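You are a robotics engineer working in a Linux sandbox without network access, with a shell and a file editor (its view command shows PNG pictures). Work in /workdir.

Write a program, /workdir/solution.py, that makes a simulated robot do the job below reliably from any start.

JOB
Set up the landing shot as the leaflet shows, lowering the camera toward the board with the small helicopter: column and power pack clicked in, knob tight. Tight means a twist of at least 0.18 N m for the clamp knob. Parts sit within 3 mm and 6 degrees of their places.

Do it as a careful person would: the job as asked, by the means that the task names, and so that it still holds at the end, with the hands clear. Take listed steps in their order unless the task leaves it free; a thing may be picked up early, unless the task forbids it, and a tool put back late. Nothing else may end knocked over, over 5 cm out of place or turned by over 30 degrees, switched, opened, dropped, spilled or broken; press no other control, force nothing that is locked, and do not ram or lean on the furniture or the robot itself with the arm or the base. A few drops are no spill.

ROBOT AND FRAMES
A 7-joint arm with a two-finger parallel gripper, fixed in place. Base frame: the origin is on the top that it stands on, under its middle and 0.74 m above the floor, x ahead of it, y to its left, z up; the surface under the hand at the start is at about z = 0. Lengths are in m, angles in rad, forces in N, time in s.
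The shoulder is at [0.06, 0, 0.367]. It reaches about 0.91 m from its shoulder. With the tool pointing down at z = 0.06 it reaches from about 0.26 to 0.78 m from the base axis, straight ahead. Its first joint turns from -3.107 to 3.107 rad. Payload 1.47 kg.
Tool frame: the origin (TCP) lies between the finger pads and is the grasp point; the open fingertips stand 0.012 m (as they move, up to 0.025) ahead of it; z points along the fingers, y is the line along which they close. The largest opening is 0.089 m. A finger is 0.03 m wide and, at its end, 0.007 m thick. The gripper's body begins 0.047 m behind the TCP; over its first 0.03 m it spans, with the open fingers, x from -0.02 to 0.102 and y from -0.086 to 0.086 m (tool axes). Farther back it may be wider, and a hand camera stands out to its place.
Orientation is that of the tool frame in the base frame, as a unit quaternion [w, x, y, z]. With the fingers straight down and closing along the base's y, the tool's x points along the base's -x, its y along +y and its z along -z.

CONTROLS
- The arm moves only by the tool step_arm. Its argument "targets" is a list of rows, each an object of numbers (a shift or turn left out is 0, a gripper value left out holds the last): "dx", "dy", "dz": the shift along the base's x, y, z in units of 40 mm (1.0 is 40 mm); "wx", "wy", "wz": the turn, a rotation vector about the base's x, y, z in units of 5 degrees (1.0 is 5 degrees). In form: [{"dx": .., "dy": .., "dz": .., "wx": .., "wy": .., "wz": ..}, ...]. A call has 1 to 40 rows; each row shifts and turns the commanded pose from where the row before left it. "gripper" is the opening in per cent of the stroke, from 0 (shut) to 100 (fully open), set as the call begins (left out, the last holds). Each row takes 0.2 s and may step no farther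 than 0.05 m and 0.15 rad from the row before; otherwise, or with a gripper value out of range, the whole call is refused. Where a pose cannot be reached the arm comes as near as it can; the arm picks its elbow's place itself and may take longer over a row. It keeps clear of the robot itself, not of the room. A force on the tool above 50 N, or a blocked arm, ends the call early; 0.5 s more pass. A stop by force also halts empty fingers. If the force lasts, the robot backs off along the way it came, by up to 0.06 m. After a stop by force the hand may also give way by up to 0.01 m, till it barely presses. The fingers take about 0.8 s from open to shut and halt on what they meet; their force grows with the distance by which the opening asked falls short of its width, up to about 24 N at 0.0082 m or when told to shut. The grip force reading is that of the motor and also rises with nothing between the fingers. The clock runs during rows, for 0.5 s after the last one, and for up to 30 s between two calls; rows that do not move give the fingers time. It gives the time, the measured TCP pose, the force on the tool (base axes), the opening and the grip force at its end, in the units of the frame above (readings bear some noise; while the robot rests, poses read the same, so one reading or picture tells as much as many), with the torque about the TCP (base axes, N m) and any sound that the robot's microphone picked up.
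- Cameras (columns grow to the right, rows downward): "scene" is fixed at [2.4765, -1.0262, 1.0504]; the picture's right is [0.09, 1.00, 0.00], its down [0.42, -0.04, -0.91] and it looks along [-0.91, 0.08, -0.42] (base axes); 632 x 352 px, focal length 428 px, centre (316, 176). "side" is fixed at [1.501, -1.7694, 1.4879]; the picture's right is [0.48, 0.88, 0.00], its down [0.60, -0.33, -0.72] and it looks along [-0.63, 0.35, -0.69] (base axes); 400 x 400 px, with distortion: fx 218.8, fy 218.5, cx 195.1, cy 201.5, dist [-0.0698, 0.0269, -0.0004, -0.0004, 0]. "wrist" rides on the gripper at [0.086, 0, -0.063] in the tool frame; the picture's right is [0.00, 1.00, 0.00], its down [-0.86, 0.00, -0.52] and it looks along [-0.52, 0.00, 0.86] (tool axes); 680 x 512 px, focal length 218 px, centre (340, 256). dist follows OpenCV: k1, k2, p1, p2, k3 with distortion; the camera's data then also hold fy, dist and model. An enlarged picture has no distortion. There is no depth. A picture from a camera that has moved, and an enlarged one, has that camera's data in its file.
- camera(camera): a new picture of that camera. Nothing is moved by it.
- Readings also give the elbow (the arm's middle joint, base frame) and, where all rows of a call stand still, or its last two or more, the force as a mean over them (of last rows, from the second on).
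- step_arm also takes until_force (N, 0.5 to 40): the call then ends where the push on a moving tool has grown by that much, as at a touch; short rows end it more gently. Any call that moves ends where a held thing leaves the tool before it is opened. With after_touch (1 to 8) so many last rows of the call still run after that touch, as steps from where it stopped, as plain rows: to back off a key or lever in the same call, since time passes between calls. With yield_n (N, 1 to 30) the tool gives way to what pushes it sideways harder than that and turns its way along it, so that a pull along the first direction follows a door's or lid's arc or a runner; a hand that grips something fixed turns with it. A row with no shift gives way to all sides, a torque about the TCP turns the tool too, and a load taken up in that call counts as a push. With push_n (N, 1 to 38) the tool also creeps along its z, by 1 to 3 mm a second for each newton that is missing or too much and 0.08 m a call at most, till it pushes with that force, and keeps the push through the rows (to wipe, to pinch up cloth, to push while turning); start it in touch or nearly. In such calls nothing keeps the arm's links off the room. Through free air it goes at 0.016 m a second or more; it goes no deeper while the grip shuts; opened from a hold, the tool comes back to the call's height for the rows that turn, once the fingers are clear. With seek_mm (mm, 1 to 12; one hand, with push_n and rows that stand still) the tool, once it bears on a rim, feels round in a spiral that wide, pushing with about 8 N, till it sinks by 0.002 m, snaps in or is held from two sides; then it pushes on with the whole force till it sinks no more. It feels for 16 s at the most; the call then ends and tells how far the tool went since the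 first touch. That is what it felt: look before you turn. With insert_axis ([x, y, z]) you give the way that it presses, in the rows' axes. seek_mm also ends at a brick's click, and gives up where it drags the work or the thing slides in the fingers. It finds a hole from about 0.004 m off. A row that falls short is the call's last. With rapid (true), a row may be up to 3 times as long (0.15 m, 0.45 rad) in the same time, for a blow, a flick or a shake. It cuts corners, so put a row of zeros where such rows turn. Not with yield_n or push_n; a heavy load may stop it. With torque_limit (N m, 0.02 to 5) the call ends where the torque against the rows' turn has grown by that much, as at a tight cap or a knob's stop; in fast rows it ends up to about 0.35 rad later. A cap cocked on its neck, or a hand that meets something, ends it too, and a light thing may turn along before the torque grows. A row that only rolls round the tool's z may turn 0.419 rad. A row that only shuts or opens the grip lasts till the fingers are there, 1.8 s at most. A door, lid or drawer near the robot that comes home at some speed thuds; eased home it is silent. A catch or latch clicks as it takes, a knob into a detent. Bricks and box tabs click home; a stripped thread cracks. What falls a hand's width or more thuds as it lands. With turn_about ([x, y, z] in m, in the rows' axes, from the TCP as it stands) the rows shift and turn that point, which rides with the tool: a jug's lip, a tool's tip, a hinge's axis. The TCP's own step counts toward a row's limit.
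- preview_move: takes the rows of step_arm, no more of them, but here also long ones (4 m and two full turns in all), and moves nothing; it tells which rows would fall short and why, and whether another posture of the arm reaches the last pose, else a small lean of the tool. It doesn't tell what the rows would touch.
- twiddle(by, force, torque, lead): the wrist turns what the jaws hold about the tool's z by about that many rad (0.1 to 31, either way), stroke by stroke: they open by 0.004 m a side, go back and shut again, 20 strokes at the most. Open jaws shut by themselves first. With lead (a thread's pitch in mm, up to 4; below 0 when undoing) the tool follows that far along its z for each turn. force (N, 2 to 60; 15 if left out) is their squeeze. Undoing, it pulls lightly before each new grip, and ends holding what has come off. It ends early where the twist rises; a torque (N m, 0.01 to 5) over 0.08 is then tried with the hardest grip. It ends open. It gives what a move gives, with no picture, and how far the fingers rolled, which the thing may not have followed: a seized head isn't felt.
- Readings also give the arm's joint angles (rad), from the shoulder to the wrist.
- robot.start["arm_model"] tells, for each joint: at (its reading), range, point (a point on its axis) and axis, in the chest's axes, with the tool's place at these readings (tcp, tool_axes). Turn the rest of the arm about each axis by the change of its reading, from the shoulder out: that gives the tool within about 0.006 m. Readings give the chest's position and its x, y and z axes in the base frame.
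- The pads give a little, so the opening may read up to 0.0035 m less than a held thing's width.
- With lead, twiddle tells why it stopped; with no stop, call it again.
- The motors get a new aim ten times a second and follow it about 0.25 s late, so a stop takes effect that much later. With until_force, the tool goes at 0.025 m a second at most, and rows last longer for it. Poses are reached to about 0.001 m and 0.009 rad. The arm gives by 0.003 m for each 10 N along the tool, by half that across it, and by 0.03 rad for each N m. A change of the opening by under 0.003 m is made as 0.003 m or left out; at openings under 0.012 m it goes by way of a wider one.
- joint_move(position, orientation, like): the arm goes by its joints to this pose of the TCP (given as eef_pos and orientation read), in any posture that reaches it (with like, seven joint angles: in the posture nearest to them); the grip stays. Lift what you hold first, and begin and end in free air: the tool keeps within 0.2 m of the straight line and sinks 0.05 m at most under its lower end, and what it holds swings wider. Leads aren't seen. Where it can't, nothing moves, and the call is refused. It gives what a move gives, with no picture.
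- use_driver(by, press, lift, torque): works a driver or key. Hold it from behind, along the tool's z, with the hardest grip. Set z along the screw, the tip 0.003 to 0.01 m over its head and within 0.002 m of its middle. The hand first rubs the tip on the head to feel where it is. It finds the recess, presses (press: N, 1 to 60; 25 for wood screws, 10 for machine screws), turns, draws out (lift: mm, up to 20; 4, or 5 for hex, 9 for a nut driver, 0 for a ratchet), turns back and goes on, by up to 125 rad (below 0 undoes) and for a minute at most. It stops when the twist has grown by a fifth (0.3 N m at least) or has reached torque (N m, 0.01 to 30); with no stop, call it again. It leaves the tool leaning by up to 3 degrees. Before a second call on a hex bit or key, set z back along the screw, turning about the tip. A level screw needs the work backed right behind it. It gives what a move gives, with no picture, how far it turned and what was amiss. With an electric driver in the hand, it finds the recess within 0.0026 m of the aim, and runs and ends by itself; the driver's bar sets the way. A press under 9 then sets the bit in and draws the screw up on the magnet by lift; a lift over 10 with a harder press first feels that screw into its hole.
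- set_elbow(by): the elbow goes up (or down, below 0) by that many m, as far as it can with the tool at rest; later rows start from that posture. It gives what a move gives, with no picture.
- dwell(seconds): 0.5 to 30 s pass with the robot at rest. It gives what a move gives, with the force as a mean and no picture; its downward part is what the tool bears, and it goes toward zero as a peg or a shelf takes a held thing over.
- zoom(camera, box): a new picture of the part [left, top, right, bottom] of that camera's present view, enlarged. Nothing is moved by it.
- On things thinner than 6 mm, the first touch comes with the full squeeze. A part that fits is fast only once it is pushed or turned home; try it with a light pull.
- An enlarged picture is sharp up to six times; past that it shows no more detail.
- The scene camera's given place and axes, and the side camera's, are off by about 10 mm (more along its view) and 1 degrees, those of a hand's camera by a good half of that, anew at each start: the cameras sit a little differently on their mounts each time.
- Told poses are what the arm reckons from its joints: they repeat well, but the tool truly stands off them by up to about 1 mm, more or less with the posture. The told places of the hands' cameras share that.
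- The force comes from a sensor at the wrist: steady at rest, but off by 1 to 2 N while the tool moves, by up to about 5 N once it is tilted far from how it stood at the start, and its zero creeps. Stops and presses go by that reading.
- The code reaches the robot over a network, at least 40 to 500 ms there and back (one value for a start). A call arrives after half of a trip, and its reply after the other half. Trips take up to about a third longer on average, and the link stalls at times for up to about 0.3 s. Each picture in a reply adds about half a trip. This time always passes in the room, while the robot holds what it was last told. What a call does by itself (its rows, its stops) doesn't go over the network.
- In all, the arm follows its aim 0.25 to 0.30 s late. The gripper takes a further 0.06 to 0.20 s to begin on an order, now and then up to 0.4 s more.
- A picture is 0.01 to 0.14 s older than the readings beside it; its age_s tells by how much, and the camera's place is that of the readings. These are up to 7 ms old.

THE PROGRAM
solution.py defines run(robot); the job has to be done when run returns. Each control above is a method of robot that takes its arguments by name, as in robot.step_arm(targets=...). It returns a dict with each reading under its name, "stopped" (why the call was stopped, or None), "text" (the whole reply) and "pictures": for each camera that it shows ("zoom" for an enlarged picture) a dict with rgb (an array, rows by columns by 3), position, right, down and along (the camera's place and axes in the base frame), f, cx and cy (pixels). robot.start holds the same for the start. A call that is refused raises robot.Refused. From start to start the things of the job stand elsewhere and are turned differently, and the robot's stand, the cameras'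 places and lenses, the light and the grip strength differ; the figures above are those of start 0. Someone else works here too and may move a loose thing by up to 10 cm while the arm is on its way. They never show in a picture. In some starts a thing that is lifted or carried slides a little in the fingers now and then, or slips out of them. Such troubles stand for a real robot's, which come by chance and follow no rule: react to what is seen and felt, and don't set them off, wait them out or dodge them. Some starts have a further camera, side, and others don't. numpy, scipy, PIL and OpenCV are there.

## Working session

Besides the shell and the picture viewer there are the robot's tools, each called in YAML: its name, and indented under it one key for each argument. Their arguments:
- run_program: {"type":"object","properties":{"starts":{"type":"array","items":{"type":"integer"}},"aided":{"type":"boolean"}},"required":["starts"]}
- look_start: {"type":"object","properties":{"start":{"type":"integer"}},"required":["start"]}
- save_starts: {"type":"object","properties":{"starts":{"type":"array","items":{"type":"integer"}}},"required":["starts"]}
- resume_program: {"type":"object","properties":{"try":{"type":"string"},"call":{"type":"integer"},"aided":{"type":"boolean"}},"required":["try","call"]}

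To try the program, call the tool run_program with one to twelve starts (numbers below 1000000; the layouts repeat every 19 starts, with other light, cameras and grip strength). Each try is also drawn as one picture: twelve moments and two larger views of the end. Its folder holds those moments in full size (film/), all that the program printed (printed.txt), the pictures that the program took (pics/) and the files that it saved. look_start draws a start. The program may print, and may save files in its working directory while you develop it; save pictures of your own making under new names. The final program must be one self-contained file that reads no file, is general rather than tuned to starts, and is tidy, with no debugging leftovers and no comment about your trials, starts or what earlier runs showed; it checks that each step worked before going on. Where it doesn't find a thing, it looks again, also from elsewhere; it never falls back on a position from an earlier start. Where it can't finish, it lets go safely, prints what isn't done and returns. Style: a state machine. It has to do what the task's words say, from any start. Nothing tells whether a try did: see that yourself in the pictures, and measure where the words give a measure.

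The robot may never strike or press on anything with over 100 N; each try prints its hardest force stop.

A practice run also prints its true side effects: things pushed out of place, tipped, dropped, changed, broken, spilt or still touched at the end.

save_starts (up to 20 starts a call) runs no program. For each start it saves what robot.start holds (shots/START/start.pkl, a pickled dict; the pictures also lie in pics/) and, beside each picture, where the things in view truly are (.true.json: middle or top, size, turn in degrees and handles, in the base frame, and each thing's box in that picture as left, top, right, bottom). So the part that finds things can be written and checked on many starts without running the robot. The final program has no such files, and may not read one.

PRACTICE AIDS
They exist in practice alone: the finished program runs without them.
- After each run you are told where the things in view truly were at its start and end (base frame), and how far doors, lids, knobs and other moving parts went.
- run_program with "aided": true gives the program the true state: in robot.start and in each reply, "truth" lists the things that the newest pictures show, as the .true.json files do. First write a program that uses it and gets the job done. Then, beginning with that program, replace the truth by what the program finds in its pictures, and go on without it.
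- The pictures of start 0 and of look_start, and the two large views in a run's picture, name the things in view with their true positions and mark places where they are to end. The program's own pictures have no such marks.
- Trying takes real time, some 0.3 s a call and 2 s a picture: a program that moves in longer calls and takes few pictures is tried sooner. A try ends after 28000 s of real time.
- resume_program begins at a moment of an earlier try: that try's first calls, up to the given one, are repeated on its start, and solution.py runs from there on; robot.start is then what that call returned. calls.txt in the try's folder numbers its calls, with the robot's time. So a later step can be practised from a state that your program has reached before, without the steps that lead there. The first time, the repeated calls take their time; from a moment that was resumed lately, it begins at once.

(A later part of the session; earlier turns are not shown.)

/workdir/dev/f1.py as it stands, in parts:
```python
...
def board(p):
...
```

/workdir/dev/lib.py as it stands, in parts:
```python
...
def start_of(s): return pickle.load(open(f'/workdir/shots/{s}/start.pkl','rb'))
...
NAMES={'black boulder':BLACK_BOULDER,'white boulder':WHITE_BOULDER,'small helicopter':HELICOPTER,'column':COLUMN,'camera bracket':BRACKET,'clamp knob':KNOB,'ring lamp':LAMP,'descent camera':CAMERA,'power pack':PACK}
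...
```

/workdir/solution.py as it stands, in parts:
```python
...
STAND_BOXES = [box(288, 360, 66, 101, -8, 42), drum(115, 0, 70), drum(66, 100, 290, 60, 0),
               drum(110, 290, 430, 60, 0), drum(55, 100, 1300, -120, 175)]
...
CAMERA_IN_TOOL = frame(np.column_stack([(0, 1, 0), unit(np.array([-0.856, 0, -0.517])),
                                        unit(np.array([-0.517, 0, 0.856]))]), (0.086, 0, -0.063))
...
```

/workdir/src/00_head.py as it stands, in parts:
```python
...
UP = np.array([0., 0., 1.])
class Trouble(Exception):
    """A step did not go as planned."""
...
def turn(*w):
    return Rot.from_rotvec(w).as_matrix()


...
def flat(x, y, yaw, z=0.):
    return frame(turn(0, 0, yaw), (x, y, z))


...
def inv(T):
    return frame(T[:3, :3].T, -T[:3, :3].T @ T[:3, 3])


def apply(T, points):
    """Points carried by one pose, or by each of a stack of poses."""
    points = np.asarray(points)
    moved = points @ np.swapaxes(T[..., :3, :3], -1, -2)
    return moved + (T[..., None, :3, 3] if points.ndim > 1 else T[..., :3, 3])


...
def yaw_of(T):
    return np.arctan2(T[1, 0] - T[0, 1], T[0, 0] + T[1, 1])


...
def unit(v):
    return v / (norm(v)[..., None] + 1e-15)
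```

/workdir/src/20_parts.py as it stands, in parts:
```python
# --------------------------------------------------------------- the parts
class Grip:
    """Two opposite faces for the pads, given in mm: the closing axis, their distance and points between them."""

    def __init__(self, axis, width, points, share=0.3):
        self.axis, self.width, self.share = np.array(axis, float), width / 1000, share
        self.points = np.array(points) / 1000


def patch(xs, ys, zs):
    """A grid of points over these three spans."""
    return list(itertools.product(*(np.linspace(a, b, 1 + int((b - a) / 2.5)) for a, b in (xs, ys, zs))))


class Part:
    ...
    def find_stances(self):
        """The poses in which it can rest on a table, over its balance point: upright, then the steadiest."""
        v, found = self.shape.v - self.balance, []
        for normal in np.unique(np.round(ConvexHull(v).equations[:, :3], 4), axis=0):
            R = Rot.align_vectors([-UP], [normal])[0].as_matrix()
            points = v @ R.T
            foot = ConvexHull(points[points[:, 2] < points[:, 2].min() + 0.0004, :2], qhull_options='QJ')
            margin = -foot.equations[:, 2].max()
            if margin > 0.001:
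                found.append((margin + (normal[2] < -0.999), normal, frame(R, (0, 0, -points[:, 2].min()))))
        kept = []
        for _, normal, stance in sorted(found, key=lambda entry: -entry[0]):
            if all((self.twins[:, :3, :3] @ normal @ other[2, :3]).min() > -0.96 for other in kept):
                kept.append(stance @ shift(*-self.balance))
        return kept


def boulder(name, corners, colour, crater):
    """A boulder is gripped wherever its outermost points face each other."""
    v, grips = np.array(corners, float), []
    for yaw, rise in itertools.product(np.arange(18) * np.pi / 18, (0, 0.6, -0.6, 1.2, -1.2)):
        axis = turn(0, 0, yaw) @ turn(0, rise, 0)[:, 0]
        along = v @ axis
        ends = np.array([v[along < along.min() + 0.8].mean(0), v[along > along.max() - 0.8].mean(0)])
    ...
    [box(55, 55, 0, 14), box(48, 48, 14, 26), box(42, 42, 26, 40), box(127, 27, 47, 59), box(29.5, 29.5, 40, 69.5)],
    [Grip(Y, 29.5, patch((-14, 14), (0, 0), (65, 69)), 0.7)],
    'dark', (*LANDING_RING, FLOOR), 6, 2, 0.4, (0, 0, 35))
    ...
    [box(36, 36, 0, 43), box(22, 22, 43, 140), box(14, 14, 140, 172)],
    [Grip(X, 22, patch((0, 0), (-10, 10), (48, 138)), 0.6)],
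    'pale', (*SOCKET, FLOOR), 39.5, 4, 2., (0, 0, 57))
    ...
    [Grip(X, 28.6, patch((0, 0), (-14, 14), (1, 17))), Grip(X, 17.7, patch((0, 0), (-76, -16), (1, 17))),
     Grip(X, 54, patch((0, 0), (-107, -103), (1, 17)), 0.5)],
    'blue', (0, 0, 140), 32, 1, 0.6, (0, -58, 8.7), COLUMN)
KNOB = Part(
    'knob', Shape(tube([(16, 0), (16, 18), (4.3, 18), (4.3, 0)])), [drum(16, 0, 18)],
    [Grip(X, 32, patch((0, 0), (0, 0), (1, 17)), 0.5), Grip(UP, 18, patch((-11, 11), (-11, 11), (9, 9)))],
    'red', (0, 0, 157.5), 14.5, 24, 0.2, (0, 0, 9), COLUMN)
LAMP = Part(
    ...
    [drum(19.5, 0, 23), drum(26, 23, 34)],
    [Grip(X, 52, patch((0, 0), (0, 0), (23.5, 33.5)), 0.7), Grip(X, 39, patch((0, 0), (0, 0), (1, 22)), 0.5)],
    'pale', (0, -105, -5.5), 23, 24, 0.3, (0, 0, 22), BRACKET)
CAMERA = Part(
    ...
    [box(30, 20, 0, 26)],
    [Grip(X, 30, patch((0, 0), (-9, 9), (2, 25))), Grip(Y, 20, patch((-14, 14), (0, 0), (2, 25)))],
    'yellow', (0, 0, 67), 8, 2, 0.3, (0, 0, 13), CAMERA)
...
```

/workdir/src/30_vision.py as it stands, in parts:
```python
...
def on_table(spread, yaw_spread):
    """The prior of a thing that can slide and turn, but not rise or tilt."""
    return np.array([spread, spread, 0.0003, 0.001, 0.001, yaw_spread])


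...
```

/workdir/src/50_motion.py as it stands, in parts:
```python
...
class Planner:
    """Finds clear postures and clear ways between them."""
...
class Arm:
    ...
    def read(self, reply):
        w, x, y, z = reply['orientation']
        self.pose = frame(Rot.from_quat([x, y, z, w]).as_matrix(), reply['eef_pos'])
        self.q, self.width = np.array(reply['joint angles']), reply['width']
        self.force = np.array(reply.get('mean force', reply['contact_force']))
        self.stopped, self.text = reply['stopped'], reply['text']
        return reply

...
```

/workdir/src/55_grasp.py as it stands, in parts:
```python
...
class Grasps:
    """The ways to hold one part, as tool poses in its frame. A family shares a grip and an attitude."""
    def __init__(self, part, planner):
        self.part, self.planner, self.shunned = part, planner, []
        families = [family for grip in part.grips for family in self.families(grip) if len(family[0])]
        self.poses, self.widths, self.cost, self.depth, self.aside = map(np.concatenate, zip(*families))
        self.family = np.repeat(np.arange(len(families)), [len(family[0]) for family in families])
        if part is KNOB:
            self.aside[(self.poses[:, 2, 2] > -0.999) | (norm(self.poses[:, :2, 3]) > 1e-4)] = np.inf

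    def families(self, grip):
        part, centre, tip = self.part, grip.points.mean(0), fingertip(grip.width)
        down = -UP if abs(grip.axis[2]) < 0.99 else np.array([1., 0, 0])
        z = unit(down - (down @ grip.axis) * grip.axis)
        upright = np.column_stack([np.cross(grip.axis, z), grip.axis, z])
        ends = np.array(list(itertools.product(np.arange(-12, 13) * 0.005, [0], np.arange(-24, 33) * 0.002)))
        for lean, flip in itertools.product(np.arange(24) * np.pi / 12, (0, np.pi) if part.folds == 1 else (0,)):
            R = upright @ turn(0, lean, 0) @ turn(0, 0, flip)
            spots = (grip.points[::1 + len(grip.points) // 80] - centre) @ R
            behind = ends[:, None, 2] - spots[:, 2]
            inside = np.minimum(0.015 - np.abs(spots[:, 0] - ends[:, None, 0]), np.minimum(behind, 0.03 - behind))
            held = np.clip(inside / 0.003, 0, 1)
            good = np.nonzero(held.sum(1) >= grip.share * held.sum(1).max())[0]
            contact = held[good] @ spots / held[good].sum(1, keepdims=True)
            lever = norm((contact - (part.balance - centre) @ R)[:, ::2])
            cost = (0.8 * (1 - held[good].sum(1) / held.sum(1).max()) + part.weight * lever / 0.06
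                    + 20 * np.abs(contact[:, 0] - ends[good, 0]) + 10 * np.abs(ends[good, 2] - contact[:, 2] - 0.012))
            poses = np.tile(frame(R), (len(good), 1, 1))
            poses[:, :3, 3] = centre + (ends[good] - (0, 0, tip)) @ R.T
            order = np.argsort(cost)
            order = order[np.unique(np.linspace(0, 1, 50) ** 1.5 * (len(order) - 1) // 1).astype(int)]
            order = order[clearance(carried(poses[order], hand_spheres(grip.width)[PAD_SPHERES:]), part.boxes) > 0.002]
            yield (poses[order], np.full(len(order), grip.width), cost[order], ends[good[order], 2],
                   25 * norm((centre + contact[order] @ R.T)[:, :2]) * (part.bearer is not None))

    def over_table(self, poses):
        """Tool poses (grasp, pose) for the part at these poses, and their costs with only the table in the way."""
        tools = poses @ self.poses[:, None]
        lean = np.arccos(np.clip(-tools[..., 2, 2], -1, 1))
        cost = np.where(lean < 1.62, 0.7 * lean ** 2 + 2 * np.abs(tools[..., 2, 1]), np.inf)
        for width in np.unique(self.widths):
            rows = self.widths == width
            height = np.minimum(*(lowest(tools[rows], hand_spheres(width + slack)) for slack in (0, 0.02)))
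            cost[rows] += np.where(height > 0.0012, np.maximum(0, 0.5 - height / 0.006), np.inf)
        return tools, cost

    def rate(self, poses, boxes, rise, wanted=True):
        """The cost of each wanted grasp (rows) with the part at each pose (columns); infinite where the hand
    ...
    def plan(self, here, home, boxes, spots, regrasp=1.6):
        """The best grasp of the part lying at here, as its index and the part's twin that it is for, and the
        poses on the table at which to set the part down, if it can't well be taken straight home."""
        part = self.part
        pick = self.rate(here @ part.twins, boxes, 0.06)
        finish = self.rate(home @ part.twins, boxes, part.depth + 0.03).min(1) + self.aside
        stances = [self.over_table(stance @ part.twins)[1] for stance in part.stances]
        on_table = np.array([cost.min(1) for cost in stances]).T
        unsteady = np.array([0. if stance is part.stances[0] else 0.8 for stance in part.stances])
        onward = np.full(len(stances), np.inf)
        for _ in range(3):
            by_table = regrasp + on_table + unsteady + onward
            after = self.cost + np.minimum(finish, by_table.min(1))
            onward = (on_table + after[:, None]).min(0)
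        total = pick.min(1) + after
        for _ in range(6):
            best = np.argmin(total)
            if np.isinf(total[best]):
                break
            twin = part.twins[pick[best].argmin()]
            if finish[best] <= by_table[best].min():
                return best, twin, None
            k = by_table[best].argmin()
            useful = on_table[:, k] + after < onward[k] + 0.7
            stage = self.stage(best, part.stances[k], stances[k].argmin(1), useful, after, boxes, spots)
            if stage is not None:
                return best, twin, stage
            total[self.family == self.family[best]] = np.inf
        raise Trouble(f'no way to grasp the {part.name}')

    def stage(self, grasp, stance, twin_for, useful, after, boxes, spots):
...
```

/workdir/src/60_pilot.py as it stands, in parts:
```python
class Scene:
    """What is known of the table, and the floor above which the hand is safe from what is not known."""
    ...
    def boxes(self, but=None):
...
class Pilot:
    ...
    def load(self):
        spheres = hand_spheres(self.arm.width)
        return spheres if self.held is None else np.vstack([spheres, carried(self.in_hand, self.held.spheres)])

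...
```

View /workdir/pics/leaf0.png

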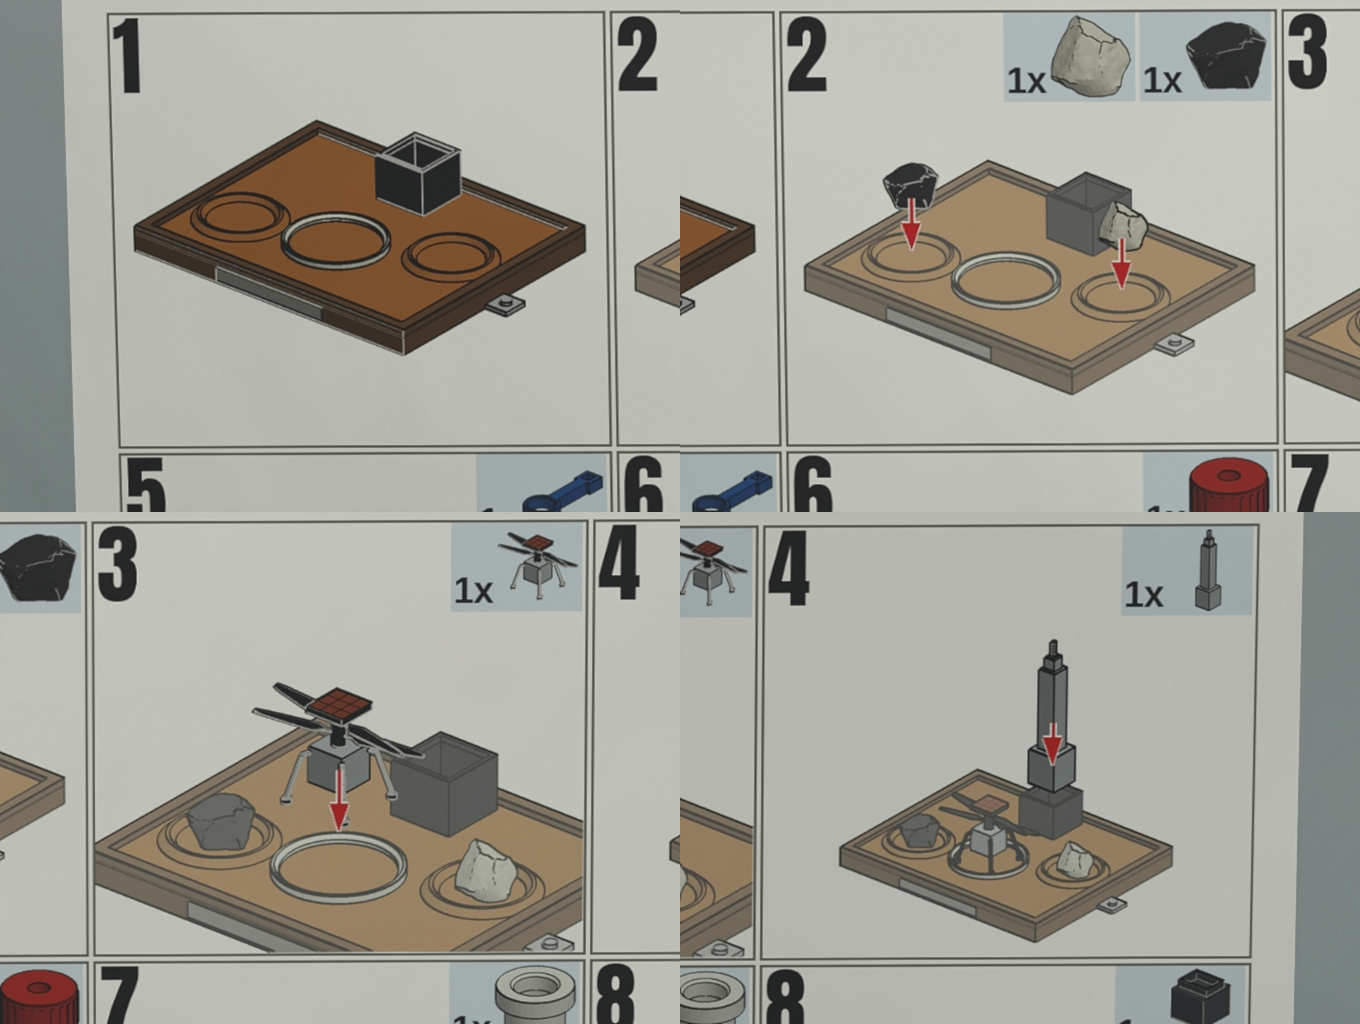

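View /workdir/pics/leaf1.png

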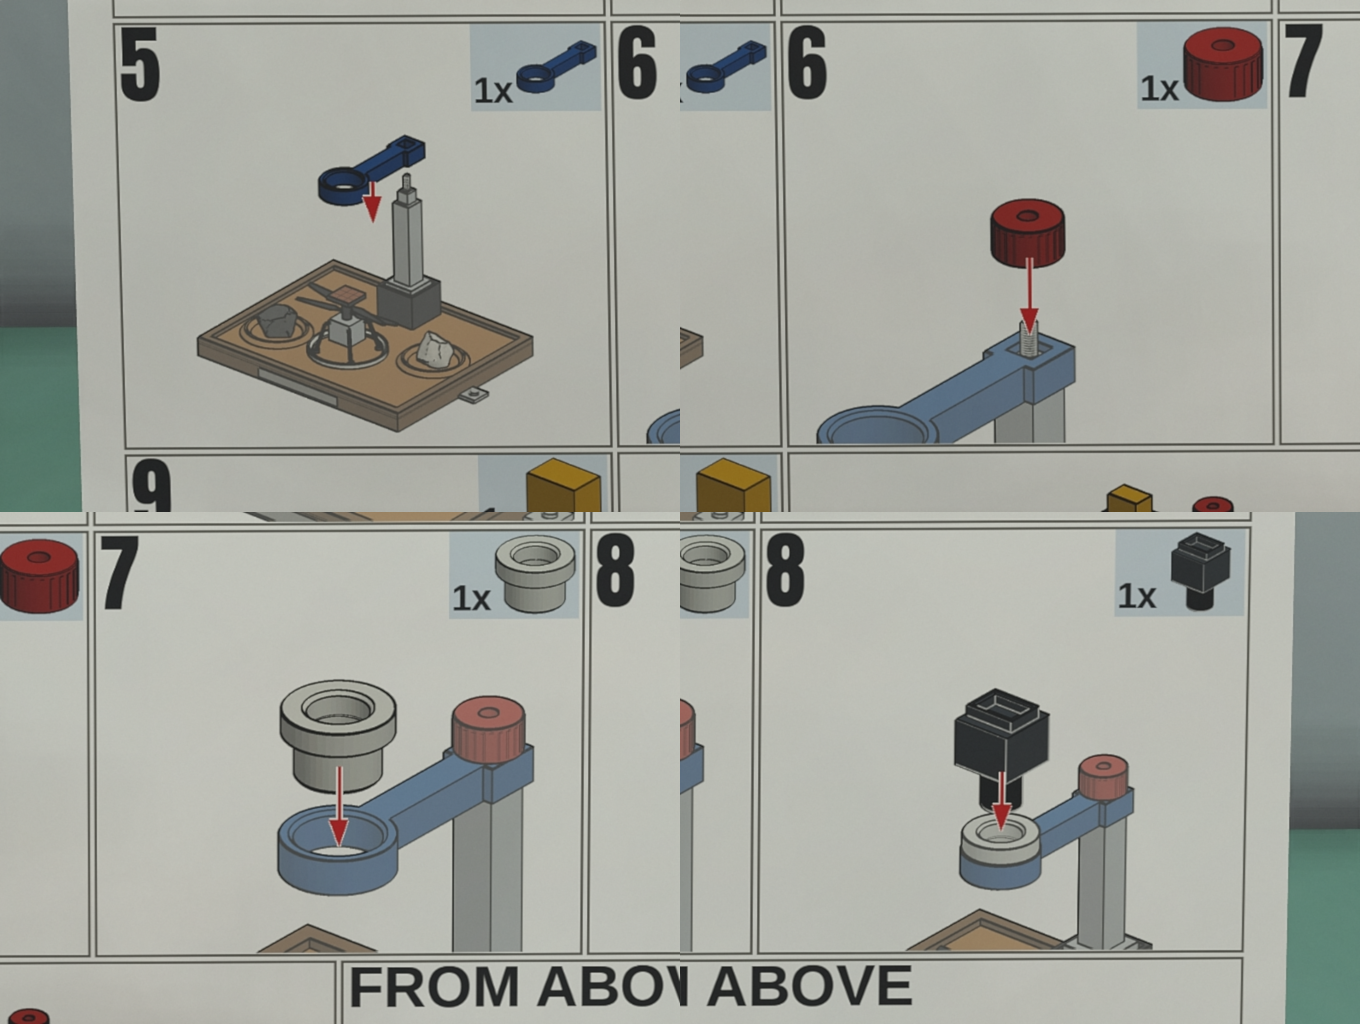

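```bash
cd /workdir && cat > /tmp/a.py <<'E'
exec(open('/workdir/dev/lib.py').read())
LAY=pickle.load(open('/workdir/dev/layouts.pkl','rb'))
pl=Planner(start_of(0)); g=Grasps(LAMP,pl)
print(len(g.cost), np.unique(g.widths,return_counts=True))
def home(p,b): return (b if p.bearer is None else home(p.bearer,b))@p.seat
s=0
sc=Scene(); sc.board=LAY[s]['board']; sc.leaflet=LAY[s]['leaflet']; sc.parts={NAMES[n]:T for n,T in LAY[s]['parts'].items()}
for p in PARTS[:6]: sc.parts[p]=home(p,sc.board)
here=sc.parts[LAMP]; print(here)
b=sc.boxes(LAMP)
pick=g.rate(here@LAMP.twins,b,0.06); fin=g.rate(home(LAMP,sc.board)@LAMP.twins,b,0.05)
print(np.isfinite(pick).sum(),np.isfinite(fin).sum(), g.cost.min(), g.aside.min())
print(len(LAMP.stances),LAMP.stances[0])
for w in np.unique(g.widths):
    r=g.widths==w; print(w,np.isfinite(pick[r]).sum(),np.isfinite(fin[r]).sum(), np.isnan(g.cost[r]).sum())
E
python /tmp/a.py
```

```text
1640 (array([0.039, 0.052]), array([ 635, 1005]))
[[ 0.342   0.9397  0.      0.717 ]
 [-0.9397  0.342   0.     -0.036 ]
 [ 0.      0.      1.      0.    ]
 [ 0.      0.      0.      1.    ]]
5138 10 0.03250000000000001 0.0
3 [[1. 0. 0. 0.]
 [0. 1. 0. 0.]
 [0. 0. 1. 0.]
 [0. 0. 0. 1.]]
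0.039 636 0 0
0.052 4502 10 0
```

```bash
cd /workdir && python - <<'E'
import re
def sub(f,a,b):
    s=open(f).read(); assert s.count(a)==1,(f,a,s.count(a)); open(f,'w').write(s.replace(a,b))
sub('src/20_parts.py',"(23.5, 33.5)), 0.7)","(23.5, 33.5)), 0.4)")
sub('src/55_grasp.py',"np.linspace(0, 1, 50) ** 1.5","np.linspace(0, 1, min(50, 300 // len(part.grips))) ** 1.5")
sub('src/20_parts.py','''        return kept


def boulder''','''        return kept

    def turned_like(self, T, like):
        """Of the poses that look the same as T, the one nearest to like."""
        yaw, step = yaw_of(inv(T) @ like), 2 * np.pi / self.folds
        return T @ flat(0, 0, yaw if self.folds == ROUND else step * round(yaw / step))


def boulder''')
s=open('src/20_parts.py').read()
s=s.replace("14.5, 24, 0.2","14.5, ROUND, 0.2").replace("23, 24, 0.3","23, ROUND, 0.3").replace("class Grip:","ROUND = 24\n\n\nclass Grip:")
open('src/20_parts.py','w').write(s)
sub('src/55_grasp.py',"0.7 * lean ** 2 + 2","0.6 * lean ** 2 + 0.3 * lean ** 4 + 2")
E
python dev/t5.py 2>&1 | cut -c1-220
```

```text
1.9 [7660, 7031, 307, 359, 3466, 1736, 1661, 917, 1580]
 0 bla 15>15| whi 15>15* 0>0| hel 0>0| col 49>45| bra 15>15| kno 0>0| lam 0>0| cam 30>30| pow 0>90| 15
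 1 bla 0>0| whi 0>0| hel 0>0| col 34>60| bra 0>0| kno 0>0| lam 15>15| cam 15>15| pow 0>90| 12
 2 bla 15>15| whi 30>30* 0>0| hel 15>15| col 49>45| bra FAIL| kno 0>0| lam 0>0| cam 0>0| pow 0>0* 0>90| 21
 3 bla 15>15| whi 30>30* 0>0| hel 15>15| col 11>11* 49>45| bra 0>0| kno 0>0| lam 0>0| cam 0>0| pow 0>90| 15
 4 bla 30>30| whi FAIL| hel 0>0| col 49>45| bra 0>0| kno 0>0| lam 0>0| cam 0>0| pow FAIL| 13
 5 bla 15>15| whi 30>30* 0>0| hel 30>30| col 34>60| bra FAIL| kno 0>0| lam 30>30* 0>0| cam 0>0| pow 0>90| 23
 6 bla 15>15| whi FAIL| hel 15>15| col FAIL| bra 0>0| kno 0>0| lam 0>0| cam 30>30| pow 0>90| 12
 7 bla 30>30| whi 45>45* 0>0| hel 0>0| col 19>75| bra 30>30| kno 0>0| lam 0>0| cam 15>15| pow 15>15* 0>90| 15
 8 bla 0>0| whi 0>0| hel 0>0| col 34>60| bra 15>15| kno 0>0| lam 0>0| cam 30>30| pow 0>90| 13
 9 bla 0>0| whi 0>0| hel 15>15| col 49>45| bra 0>0| kno 0>0| lam 15>15| cam 15>15| pow 0>90| 15
10 bla 0>0| whi 0>0| hel 15>15| col 49>45| bra 0>0| kno 0>0| lam 30>30| cam 45>45| pow 0>90| 13
11 bla 0>0| whi 30>30* 0>0| hel 0>0| col 49>45| bra 0>0| kno 0>0| lam 0>0| cam 30>30| pow 0>0* 0>90| 21
12 bla 0>0| whi 0>0* 0>0| hel 0>0| col 49>45| bra 0>0| lam 15>15| cam 15>15| 9
13 bla 15>15| whi FAIL| hel 15>15| col 49>45| bra 15>15| kno 0>0| lam 0>0| cam 0>0| pow 15>15* 0>90| 14
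14 bla 15>15| whi FAIL| hel 15>15| col 49>45| bra 0>0| kno 0>0| lam 0>0| cam 0>0| pow 0>90| 14
15 bla 15>15| whi 30>30* 0>0| hel 15>15| col 49>45| bra 15>15| kno 0>0| lam 0>0| cam 0>0| pow 30>30* 0>90| 16
16 bla 0>0| whi 0>0| hel 30>30| col 45>45| bra 0>0| kno 0>0| lam 15>15| cam 0>0| pow 30>30* 0>90| 16
17 bla 30>30| whi 15>15* 0>0| hel 15>15| col 49>45| bra 30>30| kno 0>0| lam 0>0| cam 15>15| pow 0>90| 15
18 bla 30>30| whi FAIL| hel 30>30| col 19>75| bra 0>0| kno 0>0* 0>0| lam 0>0| cam 30>30| pow 0>0* 0>90| 21
```

```bash
cd /workdir && cat > /tmp/a.py <<'E'
exec(open('/workdir/dev/lib.py').read())
LAY=pickle.load(open('/workdir/dev/layouts.pkl','rb'))
pl=Planner(start_of(0))
def home(p,b): return (b if p.bearer is None else home(p.bearer,b))@p.seat
for s,P in [(2,BRACKET),(5,BRACKET),(4,WHITE_BOULDER),(6,WHITE_BOULDER),(13,WHITE_BOULDER),(14,WHITE_BOULDER),(18,WHITE_BOULDER),(6,COLUMN),(4,PACK)]:
    g=Grasps(P,pl)
    sc=Scene(); sc.board=LAY[s]['board']; sc.leaflet=LAY[s]['leaflet']; sc.parts={NAMES[n]:T for n,T in LAY[s]['parts'].items()}
    for p in PARTS[:PARTS.index(P)]: sc.parts[p]=home(p,sc.board)
    here=sc.parts[P]; b=sc.boxes(P)
    pick=g.rate(here@P.twins,b,0.06); fin=g.rate(home(P,sc.board)@P.twins,b,P.depth+0.03)
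    pick0=g.rate(here@P.twins,[],0.06);pick1=g.rate(here@P.twins,STAND_BOXES,0.06)
    print(s,P.name,here[:3,3],round(yaw_of(here),2),'board',sc.board[:2,3],round(yaw_of(sc.board),2),'pick',np.isfinite(pick).sum(),'free',np.isfinite(pick0).sum(),'stand',np.isfinite(pick1).sum(),'fin',np.isfinite(fin).sum())
print([ (g.axis.round(2),round(g.width*1000)) for g in WHITE_BOULDER.grips])
E
python /tmp/a.py
```

```text
2 bracket [ 0.8621 -0.219   0.0002] -0.75 board [ 0.4644 -0.2012] -0.79 pick 0 free 0 stand 0 fin 1473
5 bracket [ 0.8111 -0.2282  0.0003] -0.05 board [ 0.4789 -0.1918] -0.78 pick 0 free 0 stand 0 fin 1522
4 white boulder [0.171 0.1   0.   ] 1.45 board [0.4755 0.2956] 0.0 pick 0 free 7 stand 0 fin 4
6 white boulder [ 0.169 -0.007  0.   ] 0.96 board [0.4693 0.1952] 0.01 pick 0 free 14 stand 0 fin 4
13 white boulder [0.07  0.237 0.   ] 1.5 board [0.3655 0.3008] -0.0 pick 0 free 24 stand 0 fin 4
14 white boulder [0.169 0.117 0.   ] 1.41 board [0.4678 0.2423] -0.01 pick 0 free 9 stand 0 fin 4
18 white boulder [0.154 0.009 0.   ] 1.29 board [0.4299 0.1917] 0.02 pick 0 free 17 stand 0 fin 4
6 column [0.3704 0.056  0.021 ] 0.07 board [0.4693 0.1952] 0.01 pick 0 free 122 stand 122 fin 257
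4 power pack [0.7296 0.4249 0.01  ] -3.04 board [0.4755 0.2956] 0.0 pick 0 free 0 stand 0 fin 76
[(array([ 0.83,  0.  , -0.56]), 45), (array([0.94, 0.34, 0.  ]), 38), (array([0.87, 0.5 , 0.  ]), 39), (array([0.71, 0.41, 0.56]), 40), (array([ 0.31,  0.18, -0.93]), 36), (array([0.77, 0.64, 0.  ]), 40), (array([ 0.63,  0.53, -0.56]), 35), (array([0.63, 0.53, 0.56]), 41), (array([ 0.28,  0.23, -0.93]), 36), (array([0.64, 0.77, 0.  ]), 40), (array([ 0.53,  0.63, -0.56]), 35), (array([0.53, 0.63, 0.56]), 41), (array([ 0.23,  0.28, -0.93]), 36), (array([ 0.41,  0.71, -0.56]), 35), (array([0.41, 0.71, 0.56]), 40), (array([ 0.18,  0.31, -0.93]), 36), (array([0.34, 0.94, 0.  ]), 37), (array([ 0.28,  0.78, -0.56]), 36), (array([ 0.12,  0.34, -0.93]), 36), (array([0.17, 0.98, 0.  ]), 37), (array([ 0.14,  0.81, -0.56]), 36), (array([0.14, 0.81, 0.56]), 36), (array([ 0.06,  0.36, -0.93]), 36), (array([0., 1., 0.]), 36), (array([ 0.  ,  0.83, -0.56]), 35), (array([ 0.  ,  0.36, -0.93]), 35), (array([-0.14,  0.81, -0.56]), 34), (array([-0.06,  0.36, -0.93]), 35), (array([-0.5 ,  0.87,  0.  ]), 43), (array([-0.41,  0.71,  0.56]), 44), (array([-0.64,  0.77,  0.  ]), 44), (array([-0.53,  0.63,  0.56]), 46), (array([-0.77,  0.64,  0.  ]), 45), (array([-0.63,  0.53, -0.56]), 42), (array([-0.63,  0.53,  0.56]), 47), (array([-0.87,  0.5 ,  0.  ]), 45), (array([-0.71,  0.41, -0.56]), 43), (array([-0.71,  0.41,  0.56]), 48), (array([-0.94,  0.34,  0.  ]), 45), (array([-0.78,  0.28, -0.56]), 43), (array([-0.78,  0.28,  0.56]), 48), (array([-0.98,  0.17,  0.  ]), 44), (array([-0.81,  0.14, -0.56]), 42), (array([-0.81,  0.14,  0.56]), 47)]
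```

```bash
cd /workdir && cat > dev/sub.py <<'E'
def sub(f,a,b,n=1):
    f='/workdir/src/'+f if not f.startswith('/') else f
    s=open(f).read(); assert s.count(a)==n,(f,a,s.count(a)); open(f,'w').write(s.replace(a,b))
E
python - <<'E'
exec(open('/workdir/dev/sub.py').read())
sub('55_grasp.py','''            order = np.argsort(cost)
            order = order[np.unique(np.linspace(0, 1, min(50, 300 // len(part.grips))) ** 1.5 * (len(order) - 1) // 1).astype(int)]
''','''            order = np.argsort(cost)
            ranks = np.linspace(0, 0.9, 1 if len(part.grips) > 10 else 4) ** 1.5
            rows = [order[ends[good[order], 2] == depth] for depth in np.unique(ends[good, 2])]
            order = np.unique(np.concatenate([row[(ranks * len(row)).astype(int)] for row in rows]))
''')
sub('55_grasp.py','''        if part is KNOB:
''','''        self.aside += 2.5 * np.maximum(0, 0.5 - unit(apply(self.poses, CAMERA_IN_TOOL[:3, 3]))[:, 2])
        if part is KNOB:
''')
sub('20_parts.py',"[Grip(Y, 29.5, patch((-14, 14), (0, 0), (65, 69)), 0.7)]","[Grip(Y, 29.5, patch((-14, 14), (0, 0), (65, 69)), 0.7), Grip(X, 29.5, patch((0, 0), (-14, 14), (65, 69)), 0.7)]")
sub('20_parts.py',"(48, 138)), 0.6)]","(48, 138)), 0.6), Grip(X, 36, patch((0, 0), (-17, 17), (3, 42)), 0.2)]")
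sub('20_parts.py',"Grip(X, 54, patch((0, 0), (-107, -103), (1, 17)), 0.5)]","*(Grip(turn(0, 0, yaw)[:, 0], 54, patch((0, 0), (-105, -105), (1, 17)), 0.5) for yaw in (-0.65, 0, 0.65))]")
sub('20_parts.py',"Grip(Y, 20, patch((-14, 14), (0, 0), (2, 25)))]","Grip(Y, 20, patch((-14, 14), (0, 0), (2, 25))),\n     Grip(UP, 26, patch((-13, 13), (-8, 8), (13, 13)))]")
E
python dev/t5.py 2>&1 | cut -c1-220
```

```text
2.5 [12872, 11748, 664, 1385, 6838, 1812, 1508, 1744, 3014]
 0 bla 15>15| whi 15>15* 0>0| hel 0>0| col 49>45| bra 15>15| kno 0>0| lam 0>0| cam 30>30| pow FAIL| 17
 1 bla 0>0| whi 0>0| hel 0>0| col 34>60| bra 0>0| kno 0>0| lam 0>0| cam 15>15| pow FAIL| 14
 2 bla 15>15| whi 15>15* 0>0| hel 15>15| col 49>45| bra 30>30| kno 0>0| lam 0>0| cam 15>15| pow FAIL| 22
 3 bla 0>0| whi 15>15* 0>0| hel 15>15| col 11>11* 49>45| bra 0>0| kno 0>0| lam 0>0| cam 0>0| pow FAIL| 18
 4 bla 15>15| whi FAIL| hel 0>0| col 49>45| bra 0>0| kno 0>0| lam 0>0| cam 0>0| pow FAIL| 15
 5 bla 15>15| whi FAIL| hel 30>30| col 34>60| bra 45>45* 0>0| kno 0>0| lam 30>30* 0>0| cam 0>0| pow 30>60* 30>60* 0>0| 31
 6 bla 15>15| whi FAIL| hel 30>30| col 4>4* 49>45| bra 0>0| kno 0>0| lam 15>15| cam 30>30| pow FAIL| 16
 7 bla 15>15| whi FAIL| hel 0>0| col 19>75| bra 30>30| kno 0>0| lam 0>0| cam 30>30| pow FAIL| 15
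 8 bla 15>15| whi 0>0| hel 0>0| col 34>60| bra 15>15| kno 0>0| lam 0>0| cam 30>30| pow 30>60* 30>60* 0>0| 20
 9 bla 0>0| whi 0>0| hel 15>15| col 49>45| bra 0>0| kno 0>0| lam 15>15| cam 15>15| pow FAIL| 18
10 bla 15>15| whi 0>0| hel 15>15| col 34>60| bra 0>0| kno 0>0| lam 30>30* 0>0| cam 45>45| pow 30>60* 30>60* 0>0| 25
11 bla FAIL| whi 15>15* 0>0| hel 0>0| col 49>45| bra 0>0| kno 0>0| lam 0>0| cam 30>30| pow FAIL| 23
12 bla 0>0| whi 0>0* 0>0| hel 0>0| col 49>45| bra 0>0| lam 15>15| cam 15>15| 11
13 bla 15>15| whi FAIL| hel 15>15| col 49>45| bra 15>15| kno 0>0| lam 0>0| cam 0>0| pow FAIL| 17
14 bla 15>15| whi 15>15* 0>0| hel 15>15| col 49>45| bra 0>0| kno 0>0| lam 0>0| cam 0>0| pow 30>60* 30>60* 0>0| 23
15 bla 15>15| whi 15>15* 0>0| hel 15>15| col 49>45| bra 15>15| kno 0>0| lam 0>0| cam 0>0| pow FAIL| 19
16 bla 0>0| whi 0>0* 0>0| hel 30>30| col 45>45| bra 0>0| kno 0>0| lam 15>15| cam 0>0| pow 30>60* 30>60* 0>0| 26
17 bla 15>15| whi 15>15* 0>0| hel 15>15| col 49>45| bra 30>30| kno 0>0| lam 0>0| cam 15>15| pow 30>60* 30>60* 0>0| 23
18 bla 15>15| whi FAIL| hel 30>30| col 19>75| bra 0>0| kno 0>0* 0>0| lam 0>0| cam 30>30| pow FAIL| 24
```

```bash
cd /workdir && python - <<'E'
exec(open('/workdir/dev/sub.py').read())
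sub('55_grasp.py','''            order = np.argsort(cost)
            ranks = np.linspace(0, 0.9, 1 if len(part.grips) > 10 else 4) ** 1.5
            rows = [order[ends[good[order], 2] == depth] for depth in np.unique(ends[good, 2])]
            order = np.unique(np.concatenate([row[(ranks * len(row)).astype(int)] for row in rows]))
''','''            rows = [np.nonzero(ends[good, 2] == depth)[0] for depth in np.unique(ends[good, 2])]
            order = np.unique([row[k] for row in rows for k in (0, cost[row].argmin(), len(row) // 2, -1)])
''')
sub('55_grasp.py',"(0, np.pi) if part.folds == 1 else (0,)):","flips):")
sub('55_grasp.py',"        for lean, flip in","        flips = (0, np.pi) if part.folds == 1 or abs(grip.axis[2]) > 0.99 else (0,)\n        for lean, flip in")
sub('55_grasp.py',"0.6 * lean ** 2 + 0.3 * lean ** 4 + 2","0.7 * lean ** 2 + 2")
sub('55_grasp.py','''        total = pick.min(1) + after
        for _ in range(6):
            best = np.argmin(total)
            if np.isinf(total[best]):
                break
            twin = part.twins[pick[best].argmin()]
            if finish[best] <= by_table[best].min():
                return best, twin, None
            k = by_table[best].argmin()
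            useful = on_table[:, k] + after < onward[k] + 0.7
            stage = self.stage(best, part.stances[k], stances[k].argmin(1), useful, after, boxes, spots)
            if stage is not None:
                return best, twin, stage
            total[self.family == self.family[best]] = np.inf
        raise Trouble(f'no way to grasp the {part.name}')
''','''        direct, staged = pick.min(1) + self.cost + finish, (pick.min(1) + self.cost)[:, None] + by_table
        for _ in range(8):
            best, k = np.unravel_index(staged.argmin(), staged.shape)
            if staged[best, k] >= direct.min():
                break
            useful = on_table[:, k] + after < onward[k] + 0.7
            stage = self.stage(best, part.stances[k], stances[k].argmin(1), useful, after, boxes, spots)
            if stage is not None:
                return best, part.twins[pick[best].argmin()], stage
            staged[self.family == self.family[best], k] = np.inf
        if np.isinf(direct.min()):
            raise Trouble(f'no way to grasp the {part.name}')
        return direct.argmin(), part.twins[pick[direct.argmin()].argmin()], None
''')
E
python dev/t5.py 0 1 2 3 4 5 6 7 8 9 2>&1 | cut -c1-220 > /tmp/o1 & python dev/t5.py 10 11 12 13 14 15 16 17 18 2>&1 | cut -c1-220 >/tmp/o2; wait; cat /tmp/o1 /tmp/o2
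```

```text
3.0 [40877, 37386, 678, 1426, 6678, 2542, 1528, 1704, 3631]
 0 bla 15>15| whi 15>15* 0>0| hel 0>0| col 49>45| bra 15>15| kno 0>0| lam 0>0| cam 15>15| pow 0>90| 29
 1 bla 0>0| whi 0>0| hel 0>0| col 34>60| bra 0>0| kno 0>0| lam 0>0| cam 15>15| pow 0>90| 25
 2 bla 15>15| whi 15>15* 0>0| hel 15>15| col 49>45| bra 30>30* 0>0| kno 0>0| lam 0>0| cam 15>15| pow 0>0* 0>90| 45
 3 bla 15>15| whi 15>15| hel 15>15| col 4>4* 49>45| bra 0>0| kno 0>0| lam 0>0| cam 0>0| pow 0>90| 27
 4 bla 15>15| whi 30>30* 0>0| hel 0>0| col 49>45| bra 0>0| kno 0>0| lam 0>0| cam 0>0| pow FAIL| 30
 5 bla 15>15| whi 30>30* 0>0| hel 30>30| col 19>75| bra 45>45* 0>0| kno 0>0| lam 30>30| cam 0>0| pow 0>90| 43
 6 bla 15>15| whi 30>30* 0>0| hel 30>30| col 4>4* 49>45| bra 0>0| kno 0>0| lam 0>0| cam 30>30| pow 0>90| 31
 7 bla 15>15| whi 30>30* 0>0| hel 0>0| col 19>75| bra 30>30| kno 0>0| lam 0>0| cam 15>15| pow 15>15* 0>90| 32
 8 bla 15>15| whi 0>0| hel 0>0| col 34>60| bra 15>15| kno 0>0| lam 0>0| cam 15>15| pow 0>90| 24
 9 bla 0>0| whi 0>0| hel 15>15| col 49>45| bra 0>0| kno 0>0| lam 15>15| cam 15>15| pow 0>90| 25
3.1 [40877, 37386, 678, 1426, 6678, 2542, 1528, 1704, 3631]
10 bla 15>15| whi 15>15| hel 15>15| col 34>60| bra 0>0| kno 0>0| lam 30>30| cam 45>45| pow 0>90| 25
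11 bla 0>0| whi 15>15| hel 0>0| col 49>45| bra 0>0| kno 0>0| lam 0>0| cam 15>15| pow 0>0* 0>90| 38
12 bla 0>0| whi 15>15* 0>0| hel 0>0| col 49>45| bra 0>0| lam 15>15| cam 15>15| 17
13 bla 15>15| whi 45>45* 0>0| hel 15>15| col 49>45| bra 0>0| kno 0>0| lam 0>0| cam 0>0| pow 15>15* 0>90| 35
14 bla 15>15| whi 30>30* 0>0| hel 15>15| col 49>45| bra 0>0| kno 0>0| lam 0>0| cam 0>0| pow 0>90| 32
15 bla 15>15| whi 15>15| hel 15>15| col 49>45| bra 15>15| kno 0>0| lam 0>0| cam 0>0| pow 30>30* 0>90| 28
16 bla 0>0| whi 0>0| hel 30>30| col 45>45| bra 0>0| kno 0>0| lam 15>15| cam 0>0| pow 15>15* 0>90| 35
17 bla 15>15| whi 45>45* 0>0| hel 15>15| col 49>45| bra 30>30| kno 0>0| lam 0>0| cam 0>0| pow 0>90| 29
18 bla 30>30| whi 30>30* 0>0| hel 30>30| col 19>75| bra 0>0| kno 0>0* 0>0| lam 0>0| cam 15>15| pow 0>0* 0>90| 47
```

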